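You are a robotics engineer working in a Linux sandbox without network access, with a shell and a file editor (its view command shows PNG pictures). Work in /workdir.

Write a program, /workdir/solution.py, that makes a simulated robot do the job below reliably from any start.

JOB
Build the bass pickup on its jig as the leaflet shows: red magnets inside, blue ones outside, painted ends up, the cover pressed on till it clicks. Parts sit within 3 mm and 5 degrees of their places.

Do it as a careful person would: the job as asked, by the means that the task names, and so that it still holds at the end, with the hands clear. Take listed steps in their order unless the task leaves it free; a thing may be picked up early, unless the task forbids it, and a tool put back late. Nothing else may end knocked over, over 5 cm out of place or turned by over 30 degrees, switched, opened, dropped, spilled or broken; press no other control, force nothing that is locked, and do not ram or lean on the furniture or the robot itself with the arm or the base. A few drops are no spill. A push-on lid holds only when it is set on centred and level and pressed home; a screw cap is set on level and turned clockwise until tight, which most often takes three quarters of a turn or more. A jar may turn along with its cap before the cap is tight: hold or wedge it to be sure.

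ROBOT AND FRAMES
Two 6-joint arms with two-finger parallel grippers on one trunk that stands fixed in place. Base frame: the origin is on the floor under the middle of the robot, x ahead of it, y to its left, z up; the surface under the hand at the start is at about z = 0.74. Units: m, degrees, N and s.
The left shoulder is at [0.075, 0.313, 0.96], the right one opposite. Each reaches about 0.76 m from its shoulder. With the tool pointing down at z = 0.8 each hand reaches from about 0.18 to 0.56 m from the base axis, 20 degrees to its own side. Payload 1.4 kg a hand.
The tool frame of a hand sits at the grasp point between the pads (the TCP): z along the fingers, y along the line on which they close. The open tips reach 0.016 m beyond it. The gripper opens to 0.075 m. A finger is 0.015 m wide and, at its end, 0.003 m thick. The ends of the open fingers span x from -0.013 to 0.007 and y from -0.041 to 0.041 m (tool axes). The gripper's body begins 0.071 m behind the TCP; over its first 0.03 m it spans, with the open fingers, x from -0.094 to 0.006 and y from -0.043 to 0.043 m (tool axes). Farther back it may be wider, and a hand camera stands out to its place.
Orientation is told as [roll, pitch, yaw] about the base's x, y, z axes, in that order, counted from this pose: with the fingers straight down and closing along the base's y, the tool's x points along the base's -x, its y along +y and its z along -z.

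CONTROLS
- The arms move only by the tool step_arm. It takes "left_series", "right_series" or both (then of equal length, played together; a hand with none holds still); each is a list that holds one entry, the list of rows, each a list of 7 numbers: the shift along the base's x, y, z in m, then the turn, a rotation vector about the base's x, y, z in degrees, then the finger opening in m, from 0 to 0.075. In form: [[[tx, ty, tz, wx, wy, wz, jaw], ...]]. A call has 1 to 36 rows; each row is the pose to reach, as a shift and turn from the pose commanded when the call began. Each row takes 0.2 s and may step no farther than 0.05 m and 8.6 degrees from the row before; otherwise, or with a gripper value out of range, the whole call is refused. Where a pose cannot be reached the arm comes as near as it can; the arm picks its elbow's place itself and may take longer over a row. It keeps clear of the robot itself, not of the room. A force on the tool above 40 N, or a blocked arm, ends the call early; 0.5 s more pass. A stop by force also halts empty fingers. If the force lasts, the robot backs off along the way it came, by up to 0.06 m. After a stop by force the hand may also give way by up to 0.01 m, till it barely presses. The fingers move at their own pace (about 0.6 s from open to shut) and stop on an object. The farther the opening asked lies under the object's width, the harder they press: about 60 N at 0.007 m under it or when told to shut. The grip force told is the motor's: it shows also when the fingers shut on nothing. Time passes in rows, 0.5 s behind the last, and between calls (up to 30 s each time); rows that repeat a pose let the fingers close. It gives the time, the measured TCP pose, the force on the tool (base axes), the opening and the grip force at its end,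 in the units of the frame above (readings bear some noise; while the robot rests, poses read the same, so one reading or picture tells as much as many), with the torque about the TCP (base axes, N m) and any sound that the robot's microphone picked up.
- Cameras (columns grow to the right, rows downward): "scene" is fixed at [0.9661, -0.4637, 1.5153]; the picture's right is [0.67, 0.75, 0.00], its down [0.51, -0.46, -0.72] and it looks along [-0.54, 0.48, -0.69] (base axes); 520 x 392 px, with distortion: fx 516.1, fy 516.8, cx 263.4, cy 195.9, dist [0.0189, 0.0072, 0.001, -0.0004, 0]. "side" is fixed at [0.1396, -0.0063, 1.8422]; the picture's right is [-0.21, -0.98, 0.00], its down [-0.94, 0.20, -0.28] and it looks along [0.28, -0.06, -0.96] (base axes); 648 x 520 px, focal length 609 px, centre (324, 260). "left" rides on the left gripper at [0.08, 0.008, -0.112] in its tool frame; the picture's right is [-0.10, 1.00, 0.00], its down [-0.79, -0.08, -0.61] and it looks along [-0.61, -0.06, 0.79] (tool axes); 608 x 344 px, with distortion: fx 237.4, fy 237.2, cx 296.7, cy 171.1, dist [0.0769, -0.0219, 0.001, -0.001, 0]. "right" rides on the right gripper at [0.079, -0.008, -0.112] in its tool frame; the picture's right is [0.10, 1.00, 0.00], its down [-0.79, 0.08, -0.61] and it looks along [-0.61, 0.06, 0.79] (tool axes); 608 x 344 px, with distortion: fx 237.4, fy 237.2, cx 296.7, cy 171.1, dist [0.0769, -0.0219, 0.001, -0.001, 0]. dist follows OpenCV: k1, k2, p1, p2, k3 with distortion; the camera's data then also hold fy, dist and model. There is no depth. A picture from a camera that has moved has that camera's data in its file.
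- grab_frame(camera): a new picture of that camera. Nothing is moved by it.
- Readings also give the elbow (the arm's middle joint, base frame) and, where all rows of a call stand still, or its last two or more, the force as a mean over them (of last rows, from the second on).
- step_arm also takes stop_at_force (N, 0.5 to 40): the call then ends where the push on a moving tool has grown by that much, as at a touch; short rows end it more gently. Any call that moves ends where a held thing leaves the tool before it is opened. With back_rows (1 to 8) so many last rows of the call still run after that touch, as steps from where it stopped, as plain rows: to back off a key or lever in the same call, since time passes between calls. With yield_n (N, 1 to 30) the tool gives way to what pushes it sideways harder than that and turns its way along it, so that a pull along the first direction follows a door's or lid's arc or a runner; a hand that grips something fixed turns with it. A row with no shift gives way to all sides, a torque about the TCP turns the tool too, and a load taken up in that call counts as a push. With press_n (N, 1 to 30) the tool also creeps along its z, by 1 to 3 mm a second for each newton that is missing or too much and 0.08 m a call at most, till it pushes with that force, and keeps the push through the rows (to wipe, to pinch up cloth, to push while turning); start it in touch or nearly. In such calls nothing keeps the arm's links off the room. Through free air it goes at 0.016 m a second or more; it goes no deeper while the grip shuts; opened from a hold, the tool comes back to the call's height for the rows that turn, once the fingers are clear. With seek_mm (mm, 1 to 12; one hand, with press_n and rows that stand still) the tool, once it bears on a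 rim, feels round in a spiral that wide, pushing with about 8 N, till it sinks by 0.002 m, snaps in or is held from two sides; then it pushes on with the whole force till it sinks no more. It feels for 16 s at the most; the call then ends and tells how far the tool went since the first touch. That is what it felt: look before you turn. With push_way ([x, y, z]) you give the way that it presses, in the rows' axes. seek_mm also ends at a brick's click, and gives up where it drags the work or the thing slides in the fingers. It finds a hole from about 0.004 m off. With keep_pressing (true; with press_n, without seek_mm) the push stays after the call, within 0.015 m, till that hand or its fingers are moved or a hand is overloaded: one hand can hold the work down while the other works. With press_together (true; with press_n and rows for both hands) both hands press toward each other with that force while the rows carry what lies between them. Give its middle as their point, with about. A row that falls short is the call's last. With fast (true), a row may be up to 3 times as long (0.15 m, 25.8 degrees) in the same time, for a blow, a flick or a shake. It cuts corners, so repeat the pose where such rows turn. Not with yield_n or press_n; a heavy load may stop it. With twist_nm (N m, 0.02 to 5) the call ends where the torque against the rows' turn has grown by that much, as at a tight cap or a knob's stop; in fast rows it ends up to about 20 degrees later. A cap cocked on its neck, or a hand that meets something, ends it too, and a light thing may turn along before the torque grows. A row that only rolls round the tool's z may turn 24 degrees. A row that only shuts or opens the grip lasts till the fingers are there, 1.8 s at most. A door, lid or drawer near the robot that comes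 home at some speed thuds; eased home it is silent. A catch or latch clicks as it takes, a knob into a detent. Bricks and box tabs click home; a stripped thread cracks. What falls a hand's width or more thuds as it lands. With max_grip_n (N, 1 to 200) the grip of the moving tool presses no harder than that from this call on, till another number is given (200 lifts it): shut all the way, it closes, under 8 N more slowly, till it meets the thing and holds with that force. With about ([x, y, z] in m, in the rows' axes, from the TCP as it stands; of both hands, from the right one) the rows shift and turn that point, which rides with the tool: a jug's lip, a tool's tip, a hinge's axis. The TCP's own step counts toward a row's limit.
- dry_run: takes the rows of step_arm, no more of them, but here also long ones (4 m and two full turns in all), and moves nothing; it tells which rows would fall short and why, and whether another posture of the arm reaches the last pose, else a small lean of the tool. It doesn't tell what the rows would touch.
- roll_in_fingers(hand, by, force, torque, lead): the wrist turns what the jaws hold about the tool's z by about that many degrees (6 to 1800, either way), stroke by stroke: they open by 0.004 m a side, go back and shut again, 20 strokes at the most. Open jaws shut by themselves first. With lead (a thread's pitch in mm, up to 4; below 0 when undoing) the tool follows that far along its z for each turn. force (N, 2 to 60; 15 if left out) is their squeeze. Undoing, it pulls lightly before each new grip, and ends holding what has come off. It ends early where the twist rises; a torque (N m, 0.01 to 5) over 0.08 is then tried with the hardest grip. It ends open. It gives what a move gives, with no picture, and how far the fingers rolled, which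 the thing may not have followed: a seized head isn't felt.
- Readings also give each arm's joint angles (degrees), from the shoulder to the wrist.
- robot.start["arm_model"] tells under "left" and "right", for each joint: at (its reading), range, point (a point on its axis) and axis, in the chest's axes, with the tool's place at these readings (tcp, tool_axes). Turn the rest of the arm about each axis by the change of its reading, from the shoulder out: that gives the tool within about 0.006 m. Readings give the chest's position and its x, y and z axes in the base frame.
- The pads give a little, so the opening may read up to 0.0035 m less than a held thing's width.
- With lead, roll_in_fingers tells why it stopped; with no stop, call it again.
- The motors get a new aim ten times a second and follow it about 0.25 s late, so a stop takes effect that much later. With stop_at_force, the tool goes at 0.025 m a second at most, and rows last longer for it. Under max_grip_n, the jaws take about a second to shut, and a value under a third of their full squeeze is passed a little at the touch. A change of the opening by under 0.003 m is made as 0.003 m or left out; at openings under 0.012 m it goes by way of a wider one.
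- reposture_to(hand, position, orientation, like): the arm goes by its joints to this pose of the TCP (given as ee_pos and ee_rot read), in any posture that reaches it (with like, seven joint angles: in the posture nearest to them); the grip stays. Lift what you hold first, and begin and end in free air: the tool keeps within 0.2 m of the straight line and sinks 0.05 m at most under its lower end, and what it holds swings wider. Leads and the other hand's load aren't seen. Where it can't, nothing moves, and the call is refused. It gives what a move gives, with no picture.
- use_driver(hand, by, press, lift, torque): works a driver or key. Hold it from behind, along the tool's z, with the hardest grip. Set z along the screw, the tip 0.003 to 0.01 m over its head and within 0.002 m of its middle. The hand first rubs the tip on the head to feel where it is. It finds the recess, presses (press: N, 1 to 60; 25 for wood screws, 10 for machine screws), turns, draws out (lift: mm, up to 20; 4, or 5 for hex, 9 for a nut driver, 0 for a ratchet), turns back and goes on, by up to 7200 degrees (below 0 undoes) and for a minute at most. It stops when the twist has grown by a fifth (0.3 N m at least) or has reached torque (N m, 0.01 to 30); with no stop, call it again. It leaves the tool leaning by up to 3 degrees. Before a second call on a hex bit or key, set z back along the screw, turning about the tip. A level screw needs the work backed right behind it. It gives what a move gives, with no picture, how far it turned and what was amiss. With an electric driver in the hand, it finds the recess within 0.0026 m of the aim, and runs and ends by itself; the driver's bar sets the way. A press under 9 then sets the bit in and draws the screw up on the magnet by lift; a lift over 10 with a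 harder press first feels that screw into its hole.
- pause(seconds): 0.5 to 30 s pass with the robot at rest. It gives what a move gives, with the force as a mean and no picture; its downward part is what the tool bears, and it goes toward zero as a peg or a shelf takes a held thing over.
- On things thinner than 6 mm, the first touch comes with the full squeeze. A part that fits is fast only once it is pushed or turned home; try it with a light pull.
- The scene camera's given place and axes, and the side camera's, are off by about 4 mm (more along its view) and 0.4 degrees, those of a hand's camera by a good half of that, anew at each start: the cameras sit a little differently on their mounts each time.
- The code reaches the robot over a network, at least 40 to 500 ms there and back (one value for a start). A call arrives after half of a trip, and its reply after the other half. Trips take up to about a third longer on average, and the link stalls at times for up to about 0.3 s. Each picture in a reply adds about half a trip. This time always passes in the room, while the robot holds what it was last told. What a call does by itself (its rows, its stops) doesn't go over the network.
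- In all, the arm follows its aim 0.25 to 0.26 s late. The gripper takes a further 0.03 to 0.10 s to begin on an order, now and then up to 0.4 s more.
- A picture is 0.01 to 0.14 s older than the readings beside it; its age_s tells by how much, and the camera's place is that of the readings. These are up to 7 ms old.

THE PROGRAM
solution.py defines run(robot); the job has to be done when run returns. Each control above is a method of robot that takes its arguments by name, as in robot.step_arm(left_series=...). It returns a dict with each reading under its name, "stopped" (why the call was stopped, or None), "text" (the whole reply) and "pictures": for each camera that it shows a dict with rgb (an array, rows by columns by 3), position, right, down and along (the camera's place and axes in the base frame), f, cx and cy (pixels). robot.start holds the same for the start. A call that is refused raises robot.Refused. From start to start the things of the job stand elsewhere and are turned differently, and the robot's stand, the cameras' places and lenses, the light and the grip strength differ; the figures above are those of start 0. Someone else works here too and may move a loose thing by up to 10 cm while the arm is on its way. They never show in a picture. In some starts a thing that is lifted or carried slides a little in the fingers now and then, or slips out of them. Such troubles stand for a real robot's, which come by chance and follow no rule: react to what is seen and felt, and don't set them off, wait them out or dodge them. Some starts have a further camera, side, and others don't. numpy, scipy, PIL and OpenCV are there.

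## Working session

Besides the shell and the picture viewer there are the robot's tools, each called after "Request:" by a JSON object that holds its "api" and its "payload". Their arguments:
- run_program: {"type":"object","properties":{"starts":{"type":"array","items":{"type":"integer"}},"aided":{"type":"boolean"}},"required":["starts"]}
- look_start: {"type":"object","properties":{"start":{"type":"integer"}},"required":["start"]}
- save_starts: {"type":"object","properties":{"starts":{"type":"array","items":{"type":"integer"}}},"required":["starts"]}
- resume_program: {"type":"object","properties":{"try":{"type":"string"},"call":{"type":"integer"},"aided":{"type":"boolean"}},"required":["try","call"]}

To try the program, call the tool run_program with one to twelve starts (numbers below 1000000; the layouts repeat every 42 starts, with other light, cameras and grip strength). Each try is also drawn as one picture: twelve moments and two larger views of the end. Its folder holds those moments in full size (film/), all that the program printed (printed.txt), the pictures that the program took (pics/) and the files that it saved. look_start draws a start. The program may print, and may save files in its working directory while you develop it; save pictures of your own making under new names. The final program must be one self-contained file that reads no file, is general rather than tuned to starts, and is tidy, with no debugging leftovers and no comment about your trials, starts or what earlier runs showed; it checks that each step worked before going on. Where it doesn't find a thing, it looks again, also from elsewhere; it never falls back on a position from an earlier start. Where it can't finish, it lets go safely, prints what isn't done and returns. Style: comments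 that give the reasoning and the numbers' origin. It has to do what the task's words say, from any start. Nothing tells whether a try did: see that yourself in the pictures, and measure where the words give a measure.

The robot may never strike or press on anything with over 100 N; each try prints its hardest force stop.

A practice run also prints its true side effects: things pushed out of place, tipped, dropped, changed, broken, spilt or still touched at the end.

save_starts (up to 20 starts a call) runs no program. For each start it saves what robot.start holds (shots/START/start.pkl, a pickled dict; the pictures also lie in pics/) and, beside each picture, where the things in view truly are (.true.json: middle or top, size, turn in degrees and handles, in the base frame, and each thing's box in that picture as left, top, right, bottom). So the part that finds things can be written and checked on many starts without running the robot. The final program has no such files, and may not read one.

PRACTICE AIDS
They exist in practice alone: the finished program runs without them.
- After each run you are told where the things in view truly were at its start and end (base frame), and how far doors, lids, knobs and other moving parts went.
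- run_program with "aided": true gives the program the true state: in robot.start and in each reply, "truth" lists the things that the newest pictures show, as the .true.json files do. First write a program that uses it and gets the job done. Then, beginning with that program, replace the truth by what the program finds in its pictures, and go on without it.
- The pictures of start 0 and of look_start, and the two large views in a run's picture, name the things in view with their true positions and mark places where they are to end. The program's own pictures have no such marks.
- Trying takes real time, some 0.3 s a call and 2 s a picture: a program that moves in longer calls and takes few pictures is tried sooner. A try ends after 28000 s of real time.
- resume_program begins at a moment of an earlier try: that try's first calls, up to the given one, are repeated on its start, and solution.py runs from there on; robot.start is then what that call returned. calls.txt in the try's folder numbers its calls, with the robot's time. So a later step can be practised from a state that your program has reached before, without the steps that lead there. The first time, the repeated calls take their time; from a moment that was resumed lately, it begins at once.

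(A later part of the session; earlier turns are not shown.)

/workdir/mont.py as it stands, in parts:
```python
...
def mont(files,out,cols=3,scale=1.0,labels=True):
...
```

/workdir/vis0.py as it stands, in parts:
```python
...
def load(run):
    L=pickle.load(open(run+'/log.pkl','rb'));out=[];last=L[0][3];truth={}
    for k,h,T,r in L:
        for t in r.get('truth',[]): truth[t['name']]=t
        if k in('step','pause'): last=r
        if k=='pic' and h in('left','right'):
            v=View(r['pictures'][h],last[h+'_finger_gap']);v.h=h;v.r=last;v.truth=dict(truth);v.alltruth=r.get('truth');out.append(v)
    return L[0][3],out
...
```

```bash
cd /workdir; cat src/1_base.py src/2_view.py
```

```text
"""Builds the bass pickup on its jig: baseplate, coil, magnets, top plate, cover.

The holes leave about 0.3 mm of play and their lead-ins catch about 1 mm, while the arms'
readings are off by degrees and their joints stick and slip. So every part is measured by its
edges in a hand camera, and a held part is steered onto its seat as both are seen in one picture.

Lengths are in mm and angles in radians; they are converted only where the robot is called.
Poses are 4x4 matrices. A "twist" is a small move (shift, turn) in the moved thing's own axes.
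"""
import cv2
import numpy as np
from scipy.ndimage import gaussian_filter1d
from scipy.spatial.transform import Rotation

DEG = np.pi / 180
TABLE = 740.0                       # height of the table top, from the task
UP = np.array([0.0, 0.0, 1.0])
inv = np.linalg.inv
norm = np.linalg.norm


class Trouble(Exception):
    """A step did not work out; the message says what was noticed."""


# ---------------------------------------------------------------- geometry

def rigid(shift=(0, 0, 0), turn=(0, 0, 0)):
    """Pose(s) from shift(s) and rotation vector(s)."""
    shift, turn = np.broadcast_arrays(np.asarray(shift, float), np.asarray(turn, float))
    poses = np.tile(np.eye(4), shift.shape[:-1] + (1, 1))
    poses[..., :3, :3] = Rotation.from_rotvec(turn.reshape(-1, 3).copy()).as_matrix().reshape(shift.shape + (3,))
    poses[..., :3, 3] = shift
    return poses


def from_twist(twist):
    return rigid(twist[..., :3], twist[..., 3:])


def turn_of(pose):
    matrix = pose[..., :3, :3]
    return Rotation.from_matrix(matrix.reshape(-1, 3, 3).copy()).as_rotvec().reshape(matrix.shape[:-1])


def to_twist(pose):
    return np.concatenate([pose[..., :3, 3], turn_of(pose)], -1)


def apply(pose, points):
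    """The points (n x 3) moved by one pose or by each of many."""
    return np.asarray(points, float) @ np.swapaxes(pose[..., :3, :3], -1, -2) + pose[..., None, :3, 3]


def point(pose, local):
    return pose[..., :3, :3] @ np.asarray(local, float) + pose[..., :3, 3]


def flat(x, y, z, yaw=0.0):
    return rigid((x, y, z), (0, 0, yaw))


def yaw_of(pose):
    return np.arctan2(pose[1, 0], pose[0, 0])


def tilt_of(pose):
    return np.arccos(np.clip(pose[..., 2, 2], -1, 1))


def lifted(pose, height):
    return rigid((0, 0, height)) @ pose


def spread(*sigmas):
    """Covariance of a twist from three deviations in mm and three in degrees."""
    return np.diag(np.square(np.array(sigmas) * [1, 1, 1, DEG, DEG, DEG]))


FINGERS_DOWN = np.diag([-1.0, 1.0, -1.0, 1.0])      # the tool's axes at zero roll, pitch and yaw


def tool_pose(position, yaw=0.0, lean=0.0):
    """Fingers down, then leant about their closing line (above 0 the camera rises)."""
    return rigid(position, (0, 0, yaw)) @ rigid(turn=(0, lean, 0)) @ FINGERS_DOWN


# ---------------------------------------------------------------- what things look like

class Shape:
    """A rigid thing as points on its edges. The origin is the middle of its underside, x runs
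    along it and z is up. Each point has the edge's direction and the normals of the two faces
    that meet there, which tell from where the edge is seen."""

    def __init__(self, size, colour):
        self.size, self.colour = np.array(size, float), colour
        self.holes, self.posts = [], []
        self.edges = np.zeros((0, 17))

    def add_edge(self, points, along, face_a, face_b, crease=True, depth=0.0):
        """crease: shows also where both faces are in sight. depth: height of the wall under
        (or, below 0, over) the edge, whose other rim blurs into it when seen from above."""
        columns = [np.broadcast_to(c, points.shape) for c in (points, along, face_a, face_b, -depth * UP)]
        extra = np.tile([float(crease), float(depth < 0)], (len(points), 1))
        self.edges = np.vstack([self.edges, np.hstack(columns + [extra])])

    def corners(self, margin=0.0):
        half = self.size[:2] / 2 + margin
        return np.array([(a * half[0], b * half[1], z) for a in (-1, 1) for b in (-1, 1) for z in (0, self.size[2])])


def ring(count):
    angles = (np.arange(count) + 0.5) * 2 * np.pi / count
    return np.c_[np.cos(angles), np.sin(angles), np.zeros(count)]


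def slab(size, corner, colour, holes=(), posts=(), shaded=True):
    """A plate with round corners and holes (x, radius) on its middle line. posts: boxes
    (x, y, length, width, height) on its top. shaded: its walls look unlike its top."""
    shape = Shape(size, colour)
    shape.holes, shape.posts = holes, posts
    length, width, height = size
    pitch = length / 36
    inner = np.array([length / 2 - corner, width / 2 - corner, 0])
    normals = [ring(12)] if corner > 1 else []
    points = [np.sign(n) * inner + n * corner for n in normals]
    for axis in (0, 1):
        count = max(int(2 * inner[1 - axis] / pitch), 7)
        run = np.outer((np.arange(count) + 0.5) / count * 2 - 1, np.eye(3)[1 - axis] * inner[1 - axis])
        for outward in (np.eye(3)[axis], -np.eye(3)[axis]):
            points.append(run + outward * size[axis] / 2)
            normals.append(np.tile(outward, (count, 1)))
    rims = [(np.vstack(points), np.vstack(normals), True)]
    for x, radius in holes:
        outward = ring(14 if radius > 4 else 6)
        rims.append((outward * radius + (x, 0, 0), -outward, not shaded))
    for points, normals, foot_shows in rims:
        along = np.cross(UP, normals)
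        shape.add_edge(points + height * UP, along, UP, normals, shaded, height * shaded * foot_shows)
        if foot_shows:
            shape.add_edge(points, along, -UP, normals, False, -height * shaded)
    return shape


def rod(length, colour):
    """A magnet: 12 mm thick, its painted end 3.2 mm long with a 1.2 mm chamfer. The bare steel
    mirrors its surroundings, so only the paint gives edges to trust."""
    shape = Shape((12, 12, length), colour)
    out = ring(36)
    along, slope = np.cross(UP, out), (out + UP) / np.sqrt(2)
    shape.add_edge(out * 4.8 + length * UP, along, UP, slope, False)
    shape.add_edge(out * 6 + (length - 1.2) * UP, along, slope, out, False)
    shape.add_edge(out * 6 + (length - 3.2) * UP, along, out, out)
    for side in (out, np.roll(out, 1, 0)):
        shape.add_edge(out * 6 + (length - 2.2) * UP, UP, out, np.roll(out, 1, 0) if side is out else np.roll(out, -1, 0), False)
    return shape


# Sizes are as measured on the parts; the leaflet gives the order and the colours.
BORES = (-29.25, -9.75, 9.75, 29.25)
JIG = slab((159.3, 88.6, 15), 0, "grey", posts=[(x, 0, 4, 4, 12) for x in (-58, 58)])
BASEPLATE = slab((130.2, 42.2, 4), 5.4, "brass", [(x, 2.25) for x in (-58, 58)], [(x, 0, 3.5, 3.5, 11) for x in (-42, 42)])
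COIL = slab((94.6, 29.25, 14), 7.6, "copper", [(x, 6.15) for x in BORES] + [(x, 1.95) for x in (-42, 42)])
TOP_PLATE = slab((96, 30, 4), 6.35, "black", [(x, 6.5) for x in BORES], shaded=False)
COVER = slab((103, 37.1, 21), 5.3, "cream", [(x, 6.75) for x in BORES])
BLUE_MAGNET, RED_MAGNET = rod(23, "blue"), rod(26, "red")
PLATE_BOARD = slab((200, 146.6, 10), 6.3, "slate", posts=[(0, 0, 0, 0, 0)])
MAGNET_BOARD = slab((170, 135, 12), 6.7, "slate")

# Colours as logarithms relative to the table's wood, which takes out each camera's cast and
# gain: the ranges of red/green, blue/green and green, and how soft the ranges' ends are.
COLOURS = {
    "wood": ((-0.08, 0.12), (-0.2, 0.13), (-1.0, 0.5), 0.04),
    "grey": ((-0.27, -0.08), (0.2, 0.55), (-0.9, 0.6), 0.04),
    "slate": ((-0.6, -0.28), (0.35, 0.75), (-1.0, 0.3), 0.04),
    "brass": ((-0.2, 0.0), (-0.9, -0.1), (-0.5, 0.7), 0.04),
    "copper": ((0.15, 0.7), (-0.6, 0.25), (-0.8, 0.5), 0.04),
    "cream": ((-0.22, -0.08), (0.1, 0.35), (0.1, 0.8), 0.04),
    "black": ((-0.35, 0.1), (0.0, 0.7), (-3.0, -0.8), 0.06),
    "red": ((0.6, 3.0), (0.0, 1.2), (-3.0, 0.0), 0.08),
    "blue": ((-2.0, -0.3), (0.85, 2.5), (-2.5, 0.0), 0.08),
}

# One finger in the tool's axes, measured from pictures of it, as cross-sections from the tip
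# back: z, x of its back edge, x of its front (camera) edge, thickness.
FINGER = np.array([(16, -9, 4, 3), (5, -15, 4.5, 4.6), (-10, -26, 5, 8), (-23, -40, 6, 13.3),
                   (-38, -60, 7, 19.5), (-50, -95, 8, 23.5), (-66, -95, 8, 25)], float)
FINGERTIP = np.array([-2.5, 0.0, 16.0])     # middle of the line on which the fingers end


def finger_section(z, gap, side):
    """The corners of a finger's cross-section: inner back, inner front, outer front, outer back."""
    back, front, thick = (np.interp(-z, -FINGER[:, 0], column) for column in FINGER.T[1:])
    inner, outer = side * gap / 2, side * (gap / 2 + thick)
    return np.array([(back, inner, z), (front, inner, z), (front, outer, z), (back, outer, z)])


def finger_shape(gap):
    """The outline of the open fingers' ends as their own camera sees it."""
    shape = Shape((0, 0, 0), None)
    facing = np.array([1.0, 0, 0])
    for side in (-1, 1):
        for corner, start in ((0, 6), (2, 14)):
            line = np.array([finger_section(z, gap, side)[corner] for z in np.linspace(start, -30, 16)])
            shape.add_edge(line, np.gradient(line, axis=0), facing, -facing)
        end = finger_section(16, gap, side)
        shape.add_edge(np.tile(end[1:3].mean(0), (3, 1)), (0, 1, 0), facing, -facing)
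    return shape


# ---------------------------------------------------------------- pictures

PLAN_STEP = 2.0                     # mm per cell in top views of the table
PLAN_X = np.arange(220.0, 800.0, PLAN_STEP)
PLAN_Y = np.arange(-640.0, 640.0, PLAN_STEP)
PLAN = np.stack(np.meshgrid(PLAN_X, PLAN_Y, indexing="ij"), -1)


def sample(image, pixels, smooth=cv2.INTER_LINEAR, border=cv2.BORDER_CONSTANT):
    """The image's values at pixels (... x n x 2)."""
    grid = np.clip(pixels, -99, 9999).astype(np.float32).reshape(-1, pixels.shape[-2], 2)
    return cv2.remap(image, grid, None, smooth, borderMode=border).reshape(pixels.shape[:-1] + image.shape[2:])


class Fit:
    """Where a shape lies in a camera: pose, what the edges tell of its twist (an inverse
    covariance), the share of its edges and of its colour that were found, and the share in sight."""

    def __init__(self, pose, information=np.zeros((6, 6)), edges=0.0, colour=0.0, seen=0.0):
        self.pose, self.information = pose, information
        self.edges, self.colour, self.seen = edges, colour, seen

    @property
    def good(self):
        return self.edges > 0.55 and self.colour > 0.25 and self.seen > 0.2

    @property
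    def merit(self):
        return (self.edges + 0.3 * self.colour) * min(self.seen + 0.5, 1)


class View:
    """One picture of a hand camera. pose is the camera's best known place in the room."""

    def __init__(self, picture, camera_in_tool, gap, wood=None):
        self.image = np.asarray(picture["rgb"], np.float32)
        self.focal = np.array([picture["f"], picture.get("fy", picture["f"])])
        self.centre = np.array([picture["cx"], picture["cy"]])
        self.distortion = np.array(picture.get("dist", np.zeros(5)), float)
        self.pose = None
        self.clear = self._not_gripper(inv(camera_in_tool), gap)
        self.tones, self.wood = self._tones(wood)
        self._likeness = {}
        blurred = cv2.GaussianBlur(self.image, (0, 0), 1.3)
        across, down = (cv2.Sobel(blurred, -1, a, 1 - a) / 8 for a in (1, 0))
        self.slopes = np.dstack([(a * b).sum(2) * self.clear for a, b in ((across, across), (across, down), (down, down))])

    def project(self, points):
        """Pixels of points given in the camera's axes."""
        depth = np.maximum(points[..., 2], 1.0)
        x, y = points[..., 0] / depth, points[..., 1] / depth
        square = np.minimum(x * x + y * y, 3.0)         # the lens model folds back outside the picture
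        k1, k2, p1, p2, k3 = self.distortion
        radial = 1 + square * (k1 + square * (k2 + square * k3))
        return np.stack([x * radial + 2 * p1 * x * y + p2 * (square + 2 * x * x),
                         y * radial + 2 * p2 * x * y + p1 * (square + 2 * y * y)], -1) * self.focal + self.centre

    def pixels(self, points):
        """Pixels of points given in the room."""
        return self.project((np.asarray(points) - self.pose[:3, 3]) @ self.pose[:3, :3])

    def ground(self, pixel, height):
        """The point in the room at that height which the pixel shows."""
        ray = np.array([0.0, 0.0, 100.0])
        for _ in range(12):
            ray[:2] += 0.85 * ray[2] * (pixel - self.project(ray)) / self.focal
        ray = self.pose[:3, :3] @ ray
        return self.pose[:3, 3] + ray * (height - self.pose[2, 3]) / min(ray[2], -1e-3)

    def _not_gripper(self, tool_in_camera, gap):
        solids = [np.array([(x, y, z) for x in (-95, 9) for y in (-57, 57) for z in (-61, -75)])]
        for side in (-1, 1):
            sections = [finger_section(z, gap, side) for z in FINGER[:, 0]]
            solids += [np.vstack(pair) for pair in zip(sections, sections[1:])]
        mask = np.ones(self.image.shape[:2], np.uint8)
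        for solid in solids:
            outline = self.project(apply(tool_in_camera, solid)).round().astype(np.int32)
            cv2.fillConvexPoly(mask, cv2.convexHull(outline), 0)
        return cv2.erode(mask, np.ones((5, 5)), borderValue=0).astype(np.float32)

    def _tones(self, wood):
        """Each pixel's colour relative to the wood. The wood's hue is taken from a picture that
        is mostly table and then handed on; its brightness follows the camera's exposure."""
        red, green, blue = np.log(cv2.GaussianBlur(self.image, (0, 0), 0.7) + 4).transpose(2, 0, 1)
        tones = np.dstack([red - green, blue - green, green])
        open_tones = tones[self.clear > 0]
        if wood is None:
            wood = np.median(open_tones[open_tones[:, 0] - open_tones[:, 1] > 0.25], 0)
        wooden = open_tones[(np.abs(open_tones - wood) < (0.07, 0.12, 0.7)).all(1)]
        if len(wooden) > 5000:
            wood = np.r_[wood[:2], np.percentile(wooden[:, 2], 65)]
        return (tones - wood).astype(np.float32), wood

    def likeness(self, colour):
        """How well each pixel matches a colour, from 0 to 1."""
        if colour not in self._likeness:
            *ranges, soft = COLOURS[colour]
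            low, high = np.array(ranges, np.float32).T
            inside = np.minimum(self.tones - low, high - self.tones) / np.float32([soft, soft, 0.1])
            self._likeness[colour] = np.clip(0.5 + 0.5 * inside.min(2), 0, 1) * self.clear
        return self._likeness[colour]

    def shows(self, points, blockers=()):
        """Which points (camera axes) are in the picture and behind neither the gripper nor one
        of the blockers (shape, pose in the camera), each taken as a box."""
        shown = (sample(self.clear, self.project(points)) > 0.99) & (points[:, 2] > 30)
        shown &= (points[:, :2] ** 2).sum(1) < 2.9 * points[:, 2] ** 2
        for shape, pose in blockers:
            back = inv(pose)
            rays = points @ back[:3, :3].T + 1e-9
            low, high = shape.corners(1.5)[[0, -1]] + [0.5 * UP, -0.7 * UP]
            a, b = (low - back[:3, 3]) / rays, (high - back[:3, 3]) / rays
            enter, leave = np.minimum(a, b).max(1), np.maximum(a, b).min(1)
            shown &= ~((enter < leave) & (enter < 1) & (leave > 0))
        return shown

    def outline(self, shape, pose, blockers=()):
        """The shape's edge points in sight: in its own axes, their pixels, the edge's normal in
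        the picture, their weights, and the share they make of all that face the camera."""
        local, along, face_a, face_b, wall = np.split(shape.edges[:, :15], 5, 1)
        crease, foot = shape.edges[:, 15:].T > 0
        to_eye = inv(pose)[:3, 3] - local
        sees_a, sees_b = (face_a * to_eye).sum(1) > 0, (face_b * to_eye).sum(1) > 0
        pixels = self.project(apply(pose, local))
        run = self.project(apply(pose, local + 0.1 * along)) - pixels
        normals = run[:, ::-1] * (1, -1) / (norm(run, axis=1, keepdims=True) + 1e-9)
        # Rims less than 3.5 pixels apart blur into one edge, somewhere between the two.
        apart = np.abs(((self.project(apply(pose, local + wall)) - pixels) * normals).sum(1)) * sees_b
        merged = (apart < 3.5) & (apart > 0)
        weights = np.where(merged, 1 / (1 + (apart / 0.8) ** 2), np.where(foot, 0.3, 1.0))
        local = local + 0.5 * wall * merged[:, None]
        facing = ((sees_a != sees_b) | (sees_a & crease)) & ~(merged & foot)
        points = apply(pose, local)
        keep = facing & self.shows(points, blockers)
        return local[keep], self.project(points[keep]), normals[keep], weights[keep], keep.sum() / max(facing.sum(), 1)

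    def edge_offsets(self, pixels, normals, reach):
        """How far along each normal the likeliest edge lies, and its steepness (levels per pixel)."""
        offsets = np.arange(-reach - 3, reach + 3.01, 0.5)
        sideways = np.array([-1.0, 0.0, 1.0])[:, None, None] * (normals[:, ::-1] * (1, -1))
        lines = (pixels + sideways)[:, :, None] + offsets[:, None] * normals[:, None]
        profiles = sample(self.image, lines, cv2.INTER_CUBIC, cv2.BORDER_REPLICATE).mean(0)
        steep = 2 * norm(gaussian_filter1d(profiles, 1.4, axis=1, order=1), axis=2)[:, 5:-5]
        offsets = offsets[6:-6]
        before, here, after = steep[:, :-2], steep[:, 1:-1], steep[:, 2:]
        peaks = here * ((here >= before) & (here > after))
        best = np.arange(len(pixels)), (peaks * np.exp(-0.5 * (offsets / reach) ** 2)).argmax(1)
        bend = np.minimum(before[best] - 2 * here[best] + after[best], -1e-6)
        return offsets[best[1]] + np.clip(0.25 * (before[best] - after[best]) / bend, -0.25, 0.25), peaks[best]

    def face_points(self, shape, pose, blockers):
        """Points in sight on the shape's top face, clear of its holes."""
        length, width, height = shape.size
        inset = min(3.0, width / 3.5)
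        grid = np.meshgrid(np.linspace(inset - length / 2, length / 2 - inset, 12), np.linspace(inset - width / 2, width / 2 - inset, 4))
        points = np.c_[grid[0].ravel(), grid[1].ravel(), np.full(48, height)]
        for x, radius in shape.holes:
            points = points[np.hypot(points[:, 0] - x, points[:, 1]) > radius + 1.5]
        return points[self.shows(apply(pose, points), blockers)]

    def search(self, shape, pose, covariance, blockers):
        """The pose, within the covariance, that best fits blurred edges and the top's colour.
        Found by drawing many poses and narrowing in on the best of them."""
        random = np.random.default_rng(0)
        mean, scatter, stiffness = np.zeros(6), 1.5 * covariance, inv(covariance)
        for count in (900, 500, 400, 300, 250, 200, 200, 150, 150, 150):
            middle = pose @ from_twist(mean)
            local, _, normals, _, _ = self.outline(shape, middle, blockers)
            if len(local) < 8:
                break
            local, (across, down) = local[::1 + len(local) // 110], normals[::1 + len(local) // 110].T
            twists = mean + random.standard_normal((count, 6)) @ np.linalg.cholesky(scatter).T
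            poses = pose @ from_twist(twists)
            slopes = sample(self.slopes, self.project(apply(poses, local)))
            steep = np.sqrt(np.abs(slopes[..., 0] * across ** 2 + 2 * slopes[..., 1] * across * down + slopes[..., 2] * down ** 2))
            scores = (steep / (steep + 8)).mean(1) - 0.004 * ((twists @ stiffness) * twists).sum(1)
            face = self.face_points(shape, middle, blockers) if shape.colour else []
            if len(face):
                scores += 0.2 * sample(self.likeness(shape.colour), self.project(apply(poses, face))).mean(1)
            best = twists[np.argsort(-scores)[:20]]
            mean, scatter = best.mean(0), 0.75 * np.cov(best.T) + 0.25 * scatter
        return pose @ from_twist(mean)

    def polish(self, shape, start, expected, covariance, blockers):
        """Robust least squares on the edges from the start pose, held toward the expected one."""
        pose, stiffness, nudges = start, inv(covariance), np.eye(6) * [0.01, 0.01, 0.01, 1e-4, 1e-4, 1e-4]
        for reach in (3.0, 2.0, 1.5, 1.5):
            local, pixels, normals, weights, seen = self.outline(shape, pose, blockers)
            if len(local) < 8:
                return Fit(expected)
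            offsets, steep = self.edge_offsets(pixels, normals, reach)
            moved = self.project(apply(pose @ from_twist(nudges), local)) - pixels
            slopes = (moved * normals).sum(2).T / np.diag(nudges)
            # Neighbouring points share their errors, so all together count as 30 of 0.25 pixel.
            trust = weights * np.clip((steep - 3) / 9, 0, 1) * min(1, 30 / len(local)) / 0.25 ** 2
            prior, change = to_twist(inv(expected) @ pose), np.zeros(6)
            for width in reach * np.array([0.6, 0.4, 0.3, 0.25, 0.25]):
                robust = trust / (1 + ((offsets - slopes @ change) / width) ** 2)
                information = slopes.T @ (slopes * robust[:, None])
                change = np.linalg.solve(information + stiffness, slopes.T @ (robust * offsets) - stiffness @ prior)
            pose = pose @ from_twist(change)
        found = (np.abs(offsets - slopes @ change) < 0.5 + 0.3 / np.sqrt(weights)) & (steep > 4)
        face = self.face_points(shape, pose, blockers) if shape.colour else []
        colour = sample(self.likeness(shape.colour), self.project(apply(pose, face))).mean() if len(face) else 0.5
        return Fit(pose, information, np.average(found, weights=np.sqrt(weights)), colour, seen)

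    def fit(self, shape, expected, covariance, blockers=()):
        """Measures a shape that is expected at a pose (camera axes) with that covariance."""
        near = self.polish(shape, expected, expected, covariance, blockers)
        if near.seen == 0 or near.edges > 0.9:
            return near
        far = self.polish(shape, self.search(shape, expected, covariance, blockers), expected, covariance, blockers)
        return far if far.merit > near.merit else near

    def spots(self, colour):
        """The middles of lone patches of a colour that have about the size of a magnet's end."""
        likeness = self.likeness(colour)
        count, labels, boxes, middles = cv2.connectedComponentsWithStats((likeness > 0.5).astype(np.uint8))
        spots = []
        for label in range(1, count):
            if boxes[label, 4] < 6:
                continue
            rows, columns = np.nonzero(labels == label)
            middle = self.ground(middles[label], TABLE + 18)
            sight = self.pose[:3, 3] - middle
            across = np.cross(sight, self.pose[:3, 1]) / norm(np.cross(sight, self.pose[:3, 1]))
            axes = self.pixels(middle + [across, np.cross(sight, across) / norm(sight)]) - middles[label]
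            extent = 4 * np.sqrt(np.linalg.eigvalsh(np.cov((np.c_[columns, rows] @ inv(axes)).T)).clip(0))
            if 8 < extent[1] < 18 and extent[0] > 2.5:
                spots.append(middles[label])
        return np.array(spots).reshape(-1, 2)


def top_view(views, colour, height):
    """A map of the table at a height: +1 where the views show the colour, -1 where they show
    another one and 0 where none of them sees."""
    total, count = np.zeros(PLAN.shape[:2], np.float32), np.zeros(PLAN.shape[:2], np.float32)
    for view in views:
        pixels = view.pixels(np.dstack([PLAN, np.full(PLAN.shape[:2], height)]))
        seen = sample(view.clear, pixels)
        total += 2 * sample(view.likeness(colour), pixels) - seen
        count += seen
    return total / np.maximum(count, 1)


def patches(views, size, colour, height, count):
    """The level poses at which a rectangle of that size best covers the colour, with something
    else all round it, best first. height is that of the rectangle and of the poses."""
    plan = top_view(views, colour, height)
    radius = int((np.hypot(*size[:2]) / 2 + 14) / PLAN_STEP)
    x, y = np.mgrid[-radius:radius + 1, -radius:radius + 1] * PLAN_STEP
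    yaws, scores = np.arange(-90, 90, 7.5) * DEG, []
    for yaw in yaws:
        outside = np.maximum(np.abs(x * np.cos(yaw) + y * np.sin(yaw)) - size[0] / 2,
                             np.abs(y * np.cos(yaw) - x * np.sin(yaw)) - size[1] / 2)
        body, rim = (outside < -1) & (outside > -25), (outside > 2) & (outside < 12)
        scores.append(cv2.filter2D(plan, -1, (body / body.sum() - rim / rim.sum()) / 2, borderType=cv2.BORDER_CONSTANT))
    best, turn, found = np.max(scores, 0), np.argmax(scores, 0), []
    while len(found) < count and best.max() > 0.2:
        cell = np.unravel_index(best.argmax(), best.shape)
        found.append(flat(*PLAN[cell], height, yaws[turn[cell]]))
        best[norm(PLAN - PLAN[cell], axis=2) < 0.8 * size[1]] = 0
    return found
```

```bash
cd /workdir; cat src/3_arm.py; cat exp_common.py; cat t3.py; cat solution.py; cat mont.py
```

```text
# ---------------------------------------------------------------- the arms

JOINTS = [0, 1, 3, 4, 5, 6]         # of the seven readings the third is no joint

# How far each joint trails its aim while it slides (friction over stiffness), as measured.
# The values are adapted as the arm moves.
LAG = np.array([0.42, 1.35, 0.5, 0.7, 0.72, 0.62]) * DEG

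# The readings' errors: fixed offsets of the joints (the task names 2 to 6 degrees in all), a part
# that changes with posture and load, and where the arm's foot stands in the frame of the jig.
OFFSET_SIGMA = np.r_[np.full(6, 2 * DEG), np.full(6, 0.3 * DEG), 8, 8, 2, 0.7 * DEG, 0.7 * DEG, 2 * DEG]


class Arm:
    """One arm: its kinematics, a filter that learns from pictures how far the readings are off,
    and moves that allow for the joints' friction."""

    def __init__(self, robot, name):
        self.robot, self.name, self.side = robot, name, 1 if name == "left" else -1
        start = robot.start
        model, chest = start["arm_model"][name], np.eye(4)
        chest[:3, :3], chest[:3, 3] = np.transpose(start["chest axes"]), 1000 * np.array(start["chest position"])
        self.zero, self.limits = (np.array(model[key])[JOINTS] * DEG for key in ("at", "range"))
        self.points = apply(chest, 1000 * np.array(model["point"])[JOINTS])
        self.axes = np.array(model["axis"])[JOINTS] @ chest[:3, :3].T
        self.axes /= norm(self.axes, axis=1, keepdims=True)
        self.generators = np.zeros((6, 4, 4))
        self.generators[:, :3, :3] = np.cross(np.eye(3), self.axes[:, None])
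        self.generators[:, :3, 3] = np.cross(self.points, self.axes)
        self.rest = chest @ rigid(1000 * np.array(model["tcp"]), turn_of(np.transpose(model["tool_axes"])))

        self.offsets, self.doubt = np.zeros(18), np.diag(OFFSET_SIGMA ** 2)
        self.lag = np.array([-LAG, LAG])            # aim less reading, sliding backward and forward
        self.take_reading(start)
        self.aim, self.command, self.last_seen = self.q.copy(), self.read_pose, self.q.copy()
        self.opening, self.wood = self.gap, None
        self.told_mount = self.mount = inv(self.read_pose) @ self.camera_reading(start["pictures"][name])

    # -- kinematics

    def forward(self, q):
        """The tool's pose at joint angles q (... x 6), and each joint's axis and a point on it."""
        pose, axes, points = np.eye(4), [], []
        angles = (q - self.zero)[..., None, None]
        for j, generator in enumerate(self.generators):
            angle = angles[..., j, :, :]
            pose = pose @ (np.eye(4) + np.sin(angle) * generator + (1 - np.cos(angle)) * (generator @ generator))
            axes.append(pose[..., :3, :3] @ self.axes[j])
            points.append(point(pose, self.points[j]))
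        return pose @ self.rest, np.stack(axes, -2), np.stack(points, -2)

    def inverse(self, poses, q=None):
        """Joint angles for the pose(s), regardless of limits, and how far they miss (mm).
        Without a first guess it starts from a bent arm that points at the pose."""
        if q is None:
            reach = poses[..., :2, 3] - self.points[0, :2]
            swing = -np.arctan2(reach[..., 1], reach[..., 0])
            roll = swing - np.arctan2(poses[..., 0, 1], poses[..., 1, 1]) * -1
            q = np.stack(np.broadcast_arrays(swing, 50 * DEG, 75 * DEG, 55 * DEG, 90 * DEG, roll), -1)
        for _ in range(25):
            pose, axes, points = self.forward(q)
            error = np.concatenate([(poses - pose)[..., :3, 3], 200 * turn_of(poses @ np.swapaxes(pose * [1, 1, 1, 0], -1, -2))], -1)
            if np.abs(error).max() < 0.01:
                break
            rates = np.concatenate([np.cross(axes, pose[..., None, :3, 3] - points), 200 * axes], -1)
            change = np.linalg.solve(rates @ np.swapaxes(rates, -1, -2) + 20 * np.eye(6), rates @ error[..., None])[..., 0]
            q = q + change * np.minimum(1, 0.4 / (np.abs(change).max(-1, keepdims=True) + 1e-9))
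        return (q + np.pi) % (2 * np.pi) - np.pi, norm(error, axis=-1)

    def foot(self):
        return rigid(self.points[0]) @ from_twist(self.offsets[12:]) @ rigid(-self.points[0])

    def pose(self, q=None):
        """Where the tool truly is when the joints read q."""
        return self.foot() @ self.forward((self.q if q is None else q) + self.offsets[:6] + self.offsets[6:12])[0]

    def joints(self, poses, near=None):
        """The readings at which the tool is truly at the pose(s), and the room left to the
        nearest limit in degrees (below 0: out of reach). The elbow is straight at 14 degrees;
        within 12 degrees of that it no longer governs the reach, so that counts as its limit."""
        shift = self.offsets[:6] + self.offsets[6:12]
        q, miss = self.inverse(inv(self.foot()) @ poses, None if near is None else near + shift)
        q = q - shift
        room = np.minimum(q - self.limits[:, 0], self.limits[:, 1] - q).min(-1)
        room = np.minimum(room, (q[..., 2] + min(shift[2], 0) - 26 * DEG) / 2)
        return q, np.where(miss < 0.5, room / DEG, -99.0)

    # -- readings and pictures

    def take_reading(self, reply):
        self.reply, key = reply, self.name + "_"
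        turn = Rotation.from_euler("xyz", reply[key + "ee_rot"], degrees=True).as_rotvec()
        self.read_pose = rigid(1000 * np.array(reply[key + "ee_pos"]), turn) @ FINGERS_DOWN
        self.q = self.inverse(self.read_pose, np.array(reply[key + "joint angles"])[JOINTS] * DEG)[0]
        self.gap = 1000 * reply[key + "finger_gap"]

    @staticmethod
    def camera_reading(picture):
        axes = np.transpose([picture["right"], picture["down"], picture["along"]])
        return rigid(1000 * np.array(picture["position"]), turn_of(axes))

    def look(self):
        """Takes a picture. The posture's share of the offsets fades as the joints move on."""
        picture = self.robot.grab_frame(camera=self.name)["pictures"][self.name]
        self.q = self.inverse(self.camera_reading(picture) @ inv(self.told_mount), self.q)[0]
        kept = np.ones(18)
        kept[6:12] = np.exp(-0.02 - np.abs(self.q - self.last_seen).max() / (40 * DEG))
        self.offsets, self.last_seen = self.offsets * kept, self.q.copy()
        self.doubt = self.doubt * np.outer(kept, kept) + np.diag(OFFSET_SIGMA ** 2 * (1 - kept ** 2))
        view = View(picture, self.mount, self.gap, self.wood)
        view.pose, self.wood = self.pose() @ self.mount, view.wood
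        return view

    def find_fingers(self, view):
        """The camera sits a few mm off its told place; the fingers in its picture tell by how much."""
        view.clear = np.ones_like(view.clear)
        fit = view.fit(finger_shape(self.gap), inv(self.mount), spread(2, 2, 2, 0.1, 0.1, 0.1))
        if fit.edges > 0.6:
            self.mount = inv(fit.pose)
        return fit.edges > 0.6

    def sensitivity(self, target):
        """The twist by which a thing at the target pose seems to move per unit of each offset."""
        _, axes, points = self.forward(self.q + self.offsets[:6] + self.offsets[6:12])
        axes, points = axes @ self.foot()[:3, :3].T, apply(self.foot(), points)
        axes, points = np.vstack([axes, axes, np.zeros((3, 3)), np.eye(3)]), np.vstack([points, points, np.tile(self.points[0], (6, 1))])
        shifts = np.cross(axes, target[:3, 3] - points)
        shifts[12:15] = np.eye(3)
        return -np.hstack([shifts @ target[:3, :3], axes @ target[:3, :3]]).T

    def measure(self, view, shape, expected, looseness, blockers, learn=True):
        """Measures a thing in this arm's newest view. What differs from the expected pose is
        shared out between the arm's offsets and the thing, by how sure each is (a Kalman step).
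        Returns the fit and the thing's pose in the room, or None for it if it wasn't found."""
        rates = self.sensitivity(expected)
        covariance = rates @ self.doubt @ rates.T + looseness
        back = inv(view.pose)
        fit = view.fit(shape, back @ expected, covariance, [(other, back @ pose) for other, pose in blockers])
        surprise = to_twist(inv(back @ expected) @ fit.pose)
        weighed = np.linalg.solve(covariance, surprise)
        if not fit.good or surprise @ weighed > 60:
            return fit, None
        if learn:
            gain = self.doubt @ rates.T
            self.offsets = self.offsets + gain @ weighed
            self.doubt = self.doubt - gain @ fit.information @ inv(covariance @ fit.information + np.eye(6)) @ gain.T
            view.pose = self.pose() @ self.mount
        return fit, view.pose @ fit.pose
import numpy as np, pickle, os, sys, time
from scipy.spatial.transform import Rotation as Ro
sys.path.insert(0,'/workdir')
from kin0 import Arm,pose,D
def rd(r,h):
    T=np.eye(4);T[:3,3]=r[h+'_ee_pos'];T[:3,:3]=Ro.from_euler('xyz',r[h+'_ee_rot'],degrees=True).as_matrix()@D
    return T
class X:
    def __init__(s,robot):
        s.robot=robot; s.r=robot.start; s.LOG=[('start',None,None,robot.start)]
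        s.cmd={h:rd(s.r,h) for h in('left','right')}; s.jaw={'left':.075,'right':.075}
        s.arm={h:Arm(s.r['arm_model'][h],np.array(s.r['chest position'])) for h in('left','right')}
    def path(s,h,Ts,jaw=None,**kw):
        if jaw is not None: s.jaw[h]=jaw
        A=s.cmd[h]; U=[];P=A
        for T in Ts:
            d=T[:3,3]-P[:3,3]; w=Ro.from_matrix(T[:3,:3]@P[:3,:3].T).as_rotvec()
            n=int(max(np.linalg.norm(d)/.049,np.degrees(np.linalg.norm(w))/8.5,0))+1
            for i in range(n):
                B=P.copy();B[:3,3]+=d*(i+1)/n;B[:3,:3]=Ro.from_rotvec(w*(i+1)/n).as_matrix()@P[:3,:3];U.append(B)
            P=T
        Ts=U
        rows=[list(T[:3,3]-A[:3,3])+list(Ro.from_matrix(T[:3,:3]@A[:3,:3].T).as_rotvec(degrees=True))+[s.jaw[h]] for T in Ts]
        rows=[[float(v) for v in r] for r in rows]
        s.r=s.robot.step_arm(**{h+'_series':[rows]},**kw); s.cmd[h]=Ts[-1].copy()
        s.LOG.append(('step',h,Ts[-1],s.r)); return s.r
    def go(s,h,T,jaw=None,step=0.03,hold=1,**kw):
        A=s.cmd[h]
        d=T[:3,3]-A[:3,3]; w=Ro.from_matrix(T[:3,:3]@A[:3,:3].T).as_rotvec()
        n=int(max(np.linalg.norm(d)/step,np.degrees(np.linalg.norm(w))/7,0))+1
        Ts=[]
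        for i in range(n):
            B=A.copy();B[:3,3]+=d*(i+1)/n;B[:3,:3]=Ro.from_rotvec(w*(i+1)/n).as_matrix()@A[:3,:3];Ts.append(B)
        return s.path(h,Ts+[T]*hold,jaw,**kw)
    def pause(s,h,t):
        s.r=s.robot.pause(seconds=t); s.LOG.append(('pause',h,s.cmd[h],s.r)); return s.r
    def pic(s,c):
        r=s.robot.grab_frame(camera=c); s.LOG.append(('pic',c,s.cmd.get(c),r)); return r['pictures'][c]
    def q(s,h,T=None):
        q0=np.radians(np.array(s.r[h+'_joint angles'])[[0,1,3,4,5,6]])
        return s.arm[h].ik(rd(s.r,h) if T is None else T,q0)[0]
    def save(s): pickle.dump(s.LOG,open('log.pkl','wb'))
import sys,pickle,glob,time
exec(open('src/1_base.py').read()+open('src/2_view.py').read()+open('src/3_arm.py').read())
from mont import mont
np.set_printoptions(precision=2,suppress=True,linewidth=170)
class R: pass
out=[]
for h in('left','right'):
  M=[];RES=[]
  for s in range(42):
    r=R();r.start=pickle.load(open(f'shots/{s}/start.pkl','rb'));a=Arm(r,h)
    v=View(r.start['pictures'][h],a.mount,a.gap);v.clear=np.ones_like(v.clear);sh=finger_shape(a.gap)
    f=v.fit(sh,inv(a.mount),spread(2,2,2,.1,.1,.1));d=(inv(f.pose)-a.mount)[:3,3];M.append(np.r_[d,f.edges])
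    l,p,n,w,_=v.outline(sh,f.pose);o,st=v.edge_offsets(p,n,2);RES.append(o)
  M=np.array(M);print(h,M.mean(0),M.std(0),M[:,3].min());print(np.median(RES,0),np.std(RES,0))
q=a.joints(tool_pose([450,-100,800],np.radians(60),-.3));print(np.degrees(q[0]),q[1])
import sys; sys.path.insert(0,'/workdir')
from exp_common import *
def run(robot):
    x=X(robot)
    x.go('right',pose([.26,-.36,.96],0,0),step=.045,jaw=0.)
    for h,s in(('left',1),('right',-1)):
        for p,yaw,lean in(([.40,.12*s,.92],0,10),([.42,.33*s,.91],0,10)):
            x.go(h,pose(p,yaw,lean),jaw=0.,step=.045,hold=3);x.pic(h)
            if x.r['stopped'] or 'reach' in x.r['text']: print(x.r['text'])
    x.save()
import sys,cv2,numpy as np
def mont(files,out,cols=3,scale=1.0,labels=True):
    ims=[cv2.imread(f) if isinstance(f,str) else f for f in files]
    ims=[cv2.resize(i,None,fx=scale,fy=scale,interpolation=cv2.INTER_CUBIC if scale>1 else cv2.INTER_AREA) for i in ims]
    h=max(i.shape[0] for i in ims); w=max(i.shape[1] for i in ims)
    rows=(len(ims)+cols-1)//cols
    M=np.zeros((rows*h,cols*w,3),np.uint8)
    for k,i in enumerate(ims):
        r,c=divmod(k,cols); M[r*h:r*h+i.shape[0],c*w:c*w+i.shape[1]]=i
        if labels and isinstance(files[k],str): cv2.putText(M,files[k][-28:],(c*w+3,r*h+12),0,0.4,(0,255,255),1)
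    cv2.imwrite(out,M)
if __name__=='__main__':
    mont(sys.argv[4:],sys.argv[1],int(sys.argv[2]),float(sys.argv[3]))
```

View /workdir/start0/pics/000_scene.png

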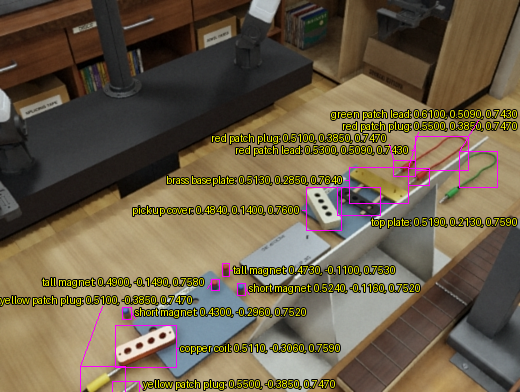

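```bash
cd /workdir; ls runs/013_start0 runs/013_start0/pics; python3 tab.py 0 15; cat tab.py; cat runs/013_start0/calls.txt; python3 - <<'E'
import pickle
L=pickle.load(open('runs/013_start0/log.pkl','rb'))
for e in L: print(e[0],e[1],list(e[3].keys())[:40] if e[0]!='step' else e[3]['text'][:600])
print(L[0][3]['truth'][:3])
E
```

```text
runs/013_start0:
calls.txt
film
film.png
log.pkl
pics
printed.txt
solution.py

runs/013_start0/pics:
000_left.json
000_left.png
000_right.json
000_right.png
000_scene.json
000_scene.png
000_side.json
000_side.png
003_left.json
003_left.png
006_left.json
006_left.png
009_right.json
009_right.png
011_right.json
011_right.png
== 0 [0.2995, 0.5478, 0.9592] [0.2777, -0.4393, 0.9568] {'scene': [0.97, -0.46, 1.52], 'side': [0.14, -0.01, 1.84]}
   brass baseplate [0.513, 0.285, 0.764] [0.13, 0.042, 0.015] 5.0 0 [0.757, 0.772] 
   copper coil [0.511, -0.306, 0.759] [0.095, 0.03, 0.014] -106.0 2 [0.75, 0.768] 
   pickup cover [0.484, 0.14, 0.76] [0.103, 0.037, 0.021] -23.0 0 [0.75, 0.771] 
   short magnet [0.524, -0.116, 0.752] [0.012, 0.012, 0.023] -8.0 0 [0.74, 0.763] 
   short magnet [0.43, -0.296, 0.752] [0.012, 0.012, 0.023] -108.0 0 [0.74, 0.763] 
   tall magnet [0.49, -0.149, 0.758] [0.012, 0.012, 0.026] -90.0 0 [0.745, 0.771] 
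   tall magnet [0.473, -0.11, 0.753] [0.012, 0.012, 0.026] 113.0 0 [0.74, 0.766] 
   top plate [0.519, 0.213, 0.759] [0.096, 0.03, 0.004] 5.0 0 [0.757, 0.761] 
== 15 [0.2993, 0.1527, 1.0053] [0.2664, -0.0604, 1.0094] {'scene': [0.17, 0.76, 1.33], 'side': [0.8, 0.39, 1.54]}
   brass baseplate [0.383, 0.312, 0.754] [0.13, 0.042, 0.015] -90.0 18 [0.74, 0.767] 
   copper coil [0.505, -0.165, 0.759] [0.095, 0.03, 0.014] -90.0 0 [0.752, 0.766] 
   magnet board [0.47, -0.165, 0.746] [0.17, 0.135, 0.012] -90.0 0 [0.74, 0.752] 
   pickup cover [0.477, 0.192, 0.76] [0.103, 0.037, 0.021] 0.0 0 [0.75, 0.771] 
   pickup jig [0.47, 0.05, 0.753] [0.16, 0.09, 0.027] -90.0 0 [0.74, 0.767] 
   pickup leaflet [0.634, 0.05, 0.883] [0.42, 0.145, 0.287] -90.0 0 [0.74, 1.027] 
   plate board [0.47, 0.265, 0.748] [0.2, 0.15, 0.017] -90.0 0 [0.74, 0.757] 
   short magnet [0.378, -0.107, 0.752] [0.012, 0.012, 0.023] -50.0 0 [0.74, 0.763] 
   short magnet [0.44, -0.231, 0.756] [0.012, 0.012, 0.023] -90.0 0 [0.745, 0.768] 
   tall magnet [0.485, -0.066, 0.753] [0.012, 0.012, 0.026] 158.0 0 [0.74, 0.766] 
   tall magnet [0.378, -0.248, 0.753] [0.012, 0.012, 0.026] 49.0 0 [0.74, 0.766] 
   top plate [0.477, 0.262, 0.759] [0.096, 0.03, 0.004] 0.0 0 [0.757, 0.761] 
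import json,glob,pickle,sys,os
def things(s):
    out=[]
    for f in glob.glob(f'shots/{s}/pics/*.true.json'):
        for t in json.load(open(f))['things']:
            if 'patch' in t['name']: continue
            k=(t['name'],tuple(t['centre']))
            if k not in [(o['name'],tuple(o['centre'])) for o in out]: out.append(t)
    return sorted(out,key=lambda t:t['name'])
if __name__=='__main__':
  for s in [int(a) for a in sys.argv[1:]]:
    st=pickle.load(open(f'shots/{s}/start.pkl','rb'))
    print('==',s,st['left_ee_pos'],st['right_ee_pos'],{c:p['position'].round(2).tolist() for c,p in st['pictures'].items() if c in('scene','side')})
    for t in things(s):
        print('  ',t['name'],t['centre'],t.get('size'),t.get('yaw'),t.get('tilt'),t.get('foot_top_z'),{k:v for k,v in t.items() if k not in('name','centre','size','yaw','tilt','foot_top_z','box')} or '')
1 1.4 s step_arm
2 4.9 s step_arm
3 5.3 s grab_frame
4 8.1 s step_arm
5 8.6 s grab_frame
6 11.6 s step_arm
7 12.1 s grab_frame
8 14.8 s step_arm
9 15.2 s grab_frame
start None ['stopped', 'text', 't', 'left_ee_pos', 'left_ee_rot', 'left_wrist_force', 'left_moment', 'left_finger_gap', 'left_grip_force', 'left_joint angles', 'left_elbow', 'right_ee_pos', 'right_ee_rot', 'right_wrist_force', 'right_moment', 'right_finger_gap', 'right_grip_force', 'right_joint angles', 'right_elbow', 'chest position', 'chest axes', 'truth', 'pictures', 'arm_model']
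step right t: 1.4
left_ee_pos: [0.2995, 0.5478, 0.9592]
left_ee_rot: [0.9, -0.2, 0.6]
left_wrist_force: [0.0, -0.3, 0.6]
left_moment: [0.01, -0.02, -0.03]
left_finger_gap: 0.0751
left_grip_force: 0.0
left_joint angles: [-41.0, 22.6, 0.0, 82.1, 74.6, 90.5, -40.4]
left_elbow: [0.1519, 0.38, 1.204]
right_ee_pos: [0.2628, -0.3631, 0.9609]
right_ee_rot: [0.1, 0.2, 0.6]
right_wrist_force: [1.0, -0.6, 1.2]
right_moment: [0.0, -0.01, -0.02]
right_finger_gap: 0.0
right_grip_force: 46.2
right_joint angles: [-14.2, -3.4, 0.0, 112.3, 71.4, 90.0, -14.8]
right_elbow: [0.0639, -0.3009, 1.2242]
right joints allow a turn
step left t: 4.9
left_ee_pos: [0.3982, 0.121, 0.9236]
left_ee_rot: [-0.2, 8.8, -0.8]
left_wrist_force: [-3.0, 1.6, -1.0]
left_mean force: [-3.04, 1.26, -0.92]
left_moment: [-0.02, -0.04, -0.02]
left_finger_gap: 0.0
left_grip_force: 45.6
left_joint angles: [23.8, 44.0, 0.0, 58.8, 85.3, 86.4, 22.7]
left_elbow: [0.2459, 0.218, 1.15]
right_ee_pos: [0.2626, -0.3627, 0.9608]
right_ee_rot: [0.1, 0.3, 0.3]
right_wrist_force: [2.5, 0.0, 0.3]
right_mean force: [1.35, -0.79, 0.6]
right_moment: [0.02, -0.03, 0.0]
right_finger_gap: 0.0
right_grip_force: 46.1
right_joint angles: [-14.2, -3.4, 0.0, 112.3, 71.4, 90.0, 
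pic left ['stopped', 'text', 'taken', 'truth', 'pictures']
step left t: 8.1
left_ee_pos: [0.4137, 0.3281, 0.9081]
left_ee_rot: [-0.4, 11.2, 0.6]
left_wrist_force: [-1.6, 0.2, -1.1]
left_mean force: [-0.88, 0.27, -0.41]
left_moment: [0.03, 0.02, 0.02]
left_finger_gap: 0.0
left_grip_force: 45.8
left_joint angles: [-4.0, 41.0, 0.0, 68.2, 82.0, 90.3, -3.3]
left_elbow: [0.2531, 0.313, 1.1589]
right_ee_pos: [0.2626, -0.3622, 0.9607]
right_ee_rot: [0.1, 0.3, 0.3]
right_wrist_force: [0.6, -0.3, 1.0]
right_mean force: [1.47, -0.82, 0.79]
right_moment: [-0.02, 0.01, 0.04]
right_finger_gap: 0.0
right_grip_force: 46.2
right_joint angles: [-14.1, -3.4, 0.0, 112.4, 71.4, 90.
pic left ['stopped', 'text', 'taken', 'truth', 'pictures']
step right t: 11.6
left_ee_pos: [0.414, 0.3282, 0.9082]
left_ee_rot: [-0.4, 11.1, 0.6]
left_wrist_force: [-1.1, 0.8, -1.1]
left_mean force: [-1.51, 0.15, -0.87]
left_moment: [0.01, 0.03, 0.03]
left_finger_gap: 0.0
left_grip_force: 45.8
left_joint angles: [-4.0, 41.0, 0.0, 68.1, 82.0, 90.3, -3.4]
left_elbow: [0.2531, 0.313, 1.1589]
right_ee_pos: [0.4013, -0.1234, 0.9235]
right_ee_rot: [-0.3, 9.0, 0.4]
right_wrist_force: [-3.6, -1.8, -0.3]
right_mean force: [-2.87, -1.13, -0.77]
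right_moment: [-0.04, -0.04, 0.03]
right_finger_gap: 0.0
right_grip_force: 45.4
right_joint angles: [23.4, 44.9, 0.0, 57.2, 86.3,
pic right ['stopped', 'text', 'taken', 'truth', 'pictures']
step right t: 14.8
left_ee_pos: [0.4142, 0.3285, 0.9084]
left_ee_rot: [-0.4, 11.0, 0.5]
left_wrist_force: [-1.9, 0.0, -0.4]
left_mean force: [-1.74, 0.13, -0.44]
left_moment: [0.01, 0.0, 0.0]
left_finger_gap: 0.0
left_grip_force: 46.0
left_joint angles: [-4.0, 41.0, 0.0, 68.0, 82.0, 90.3, -3.5]
left_elbow: [0.2531, 0.314, 1.159]
right_ee_pos: [0.4146, -0.3275, 0.907]
right_ee_rot: [0.3, 11.5, -0.8]
right_wrist_force: [-1.8, -0.2, -0.3]
right_mean force: [-0.61, -0.46, -0.25]
right_moment: [0.01, 0.0, -0.05]
right_finger_gap: 0.0
right_grip_force: 46.1
right_joint angles: [-3.9, 41.7, 0.0, 67.5, 82.4, 90.
pic right ['stopped', 'text', 'taken', 'truth', 'pictures']
[{'name': 'brass baseplate', 'centre': [0.513, 0.285, 0.764], 'size': [0.13, 0.042, 0.015], 'yaw': 5.0, 'tilt': 0, 'foot_top_z': [0.757, 0.772]}, {'name': 'copper coil', 'centre': [0.511, -0.306, 0.759], 'size': [0.095, 0.03, 0.014], 'yaw': -106.0, 'tilt': 2, 'foot_top_z': [0.75, 0.768]}, {'name': 'short magnet', 'centre': [0.524, -0.116, 0.752], 'size': [0.012, 0.012, 0.023], 'yaw': -8.0, 'tilt': 0, 'foot_top_z': [0.74, 0.763]}]
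```

```bash
cd /workdir; python3 - <<'E'
import glob
from mont import mont
fs=[]
for s in (0,2,5):
    fs+=[f for f in sorted(glob.glob(f'runs/013_start{s}/pics/0*_*.png')) if '000_' not in f]
mont(fs,'v/a.png',4,0.8)
E
```

```text
(no output)
```

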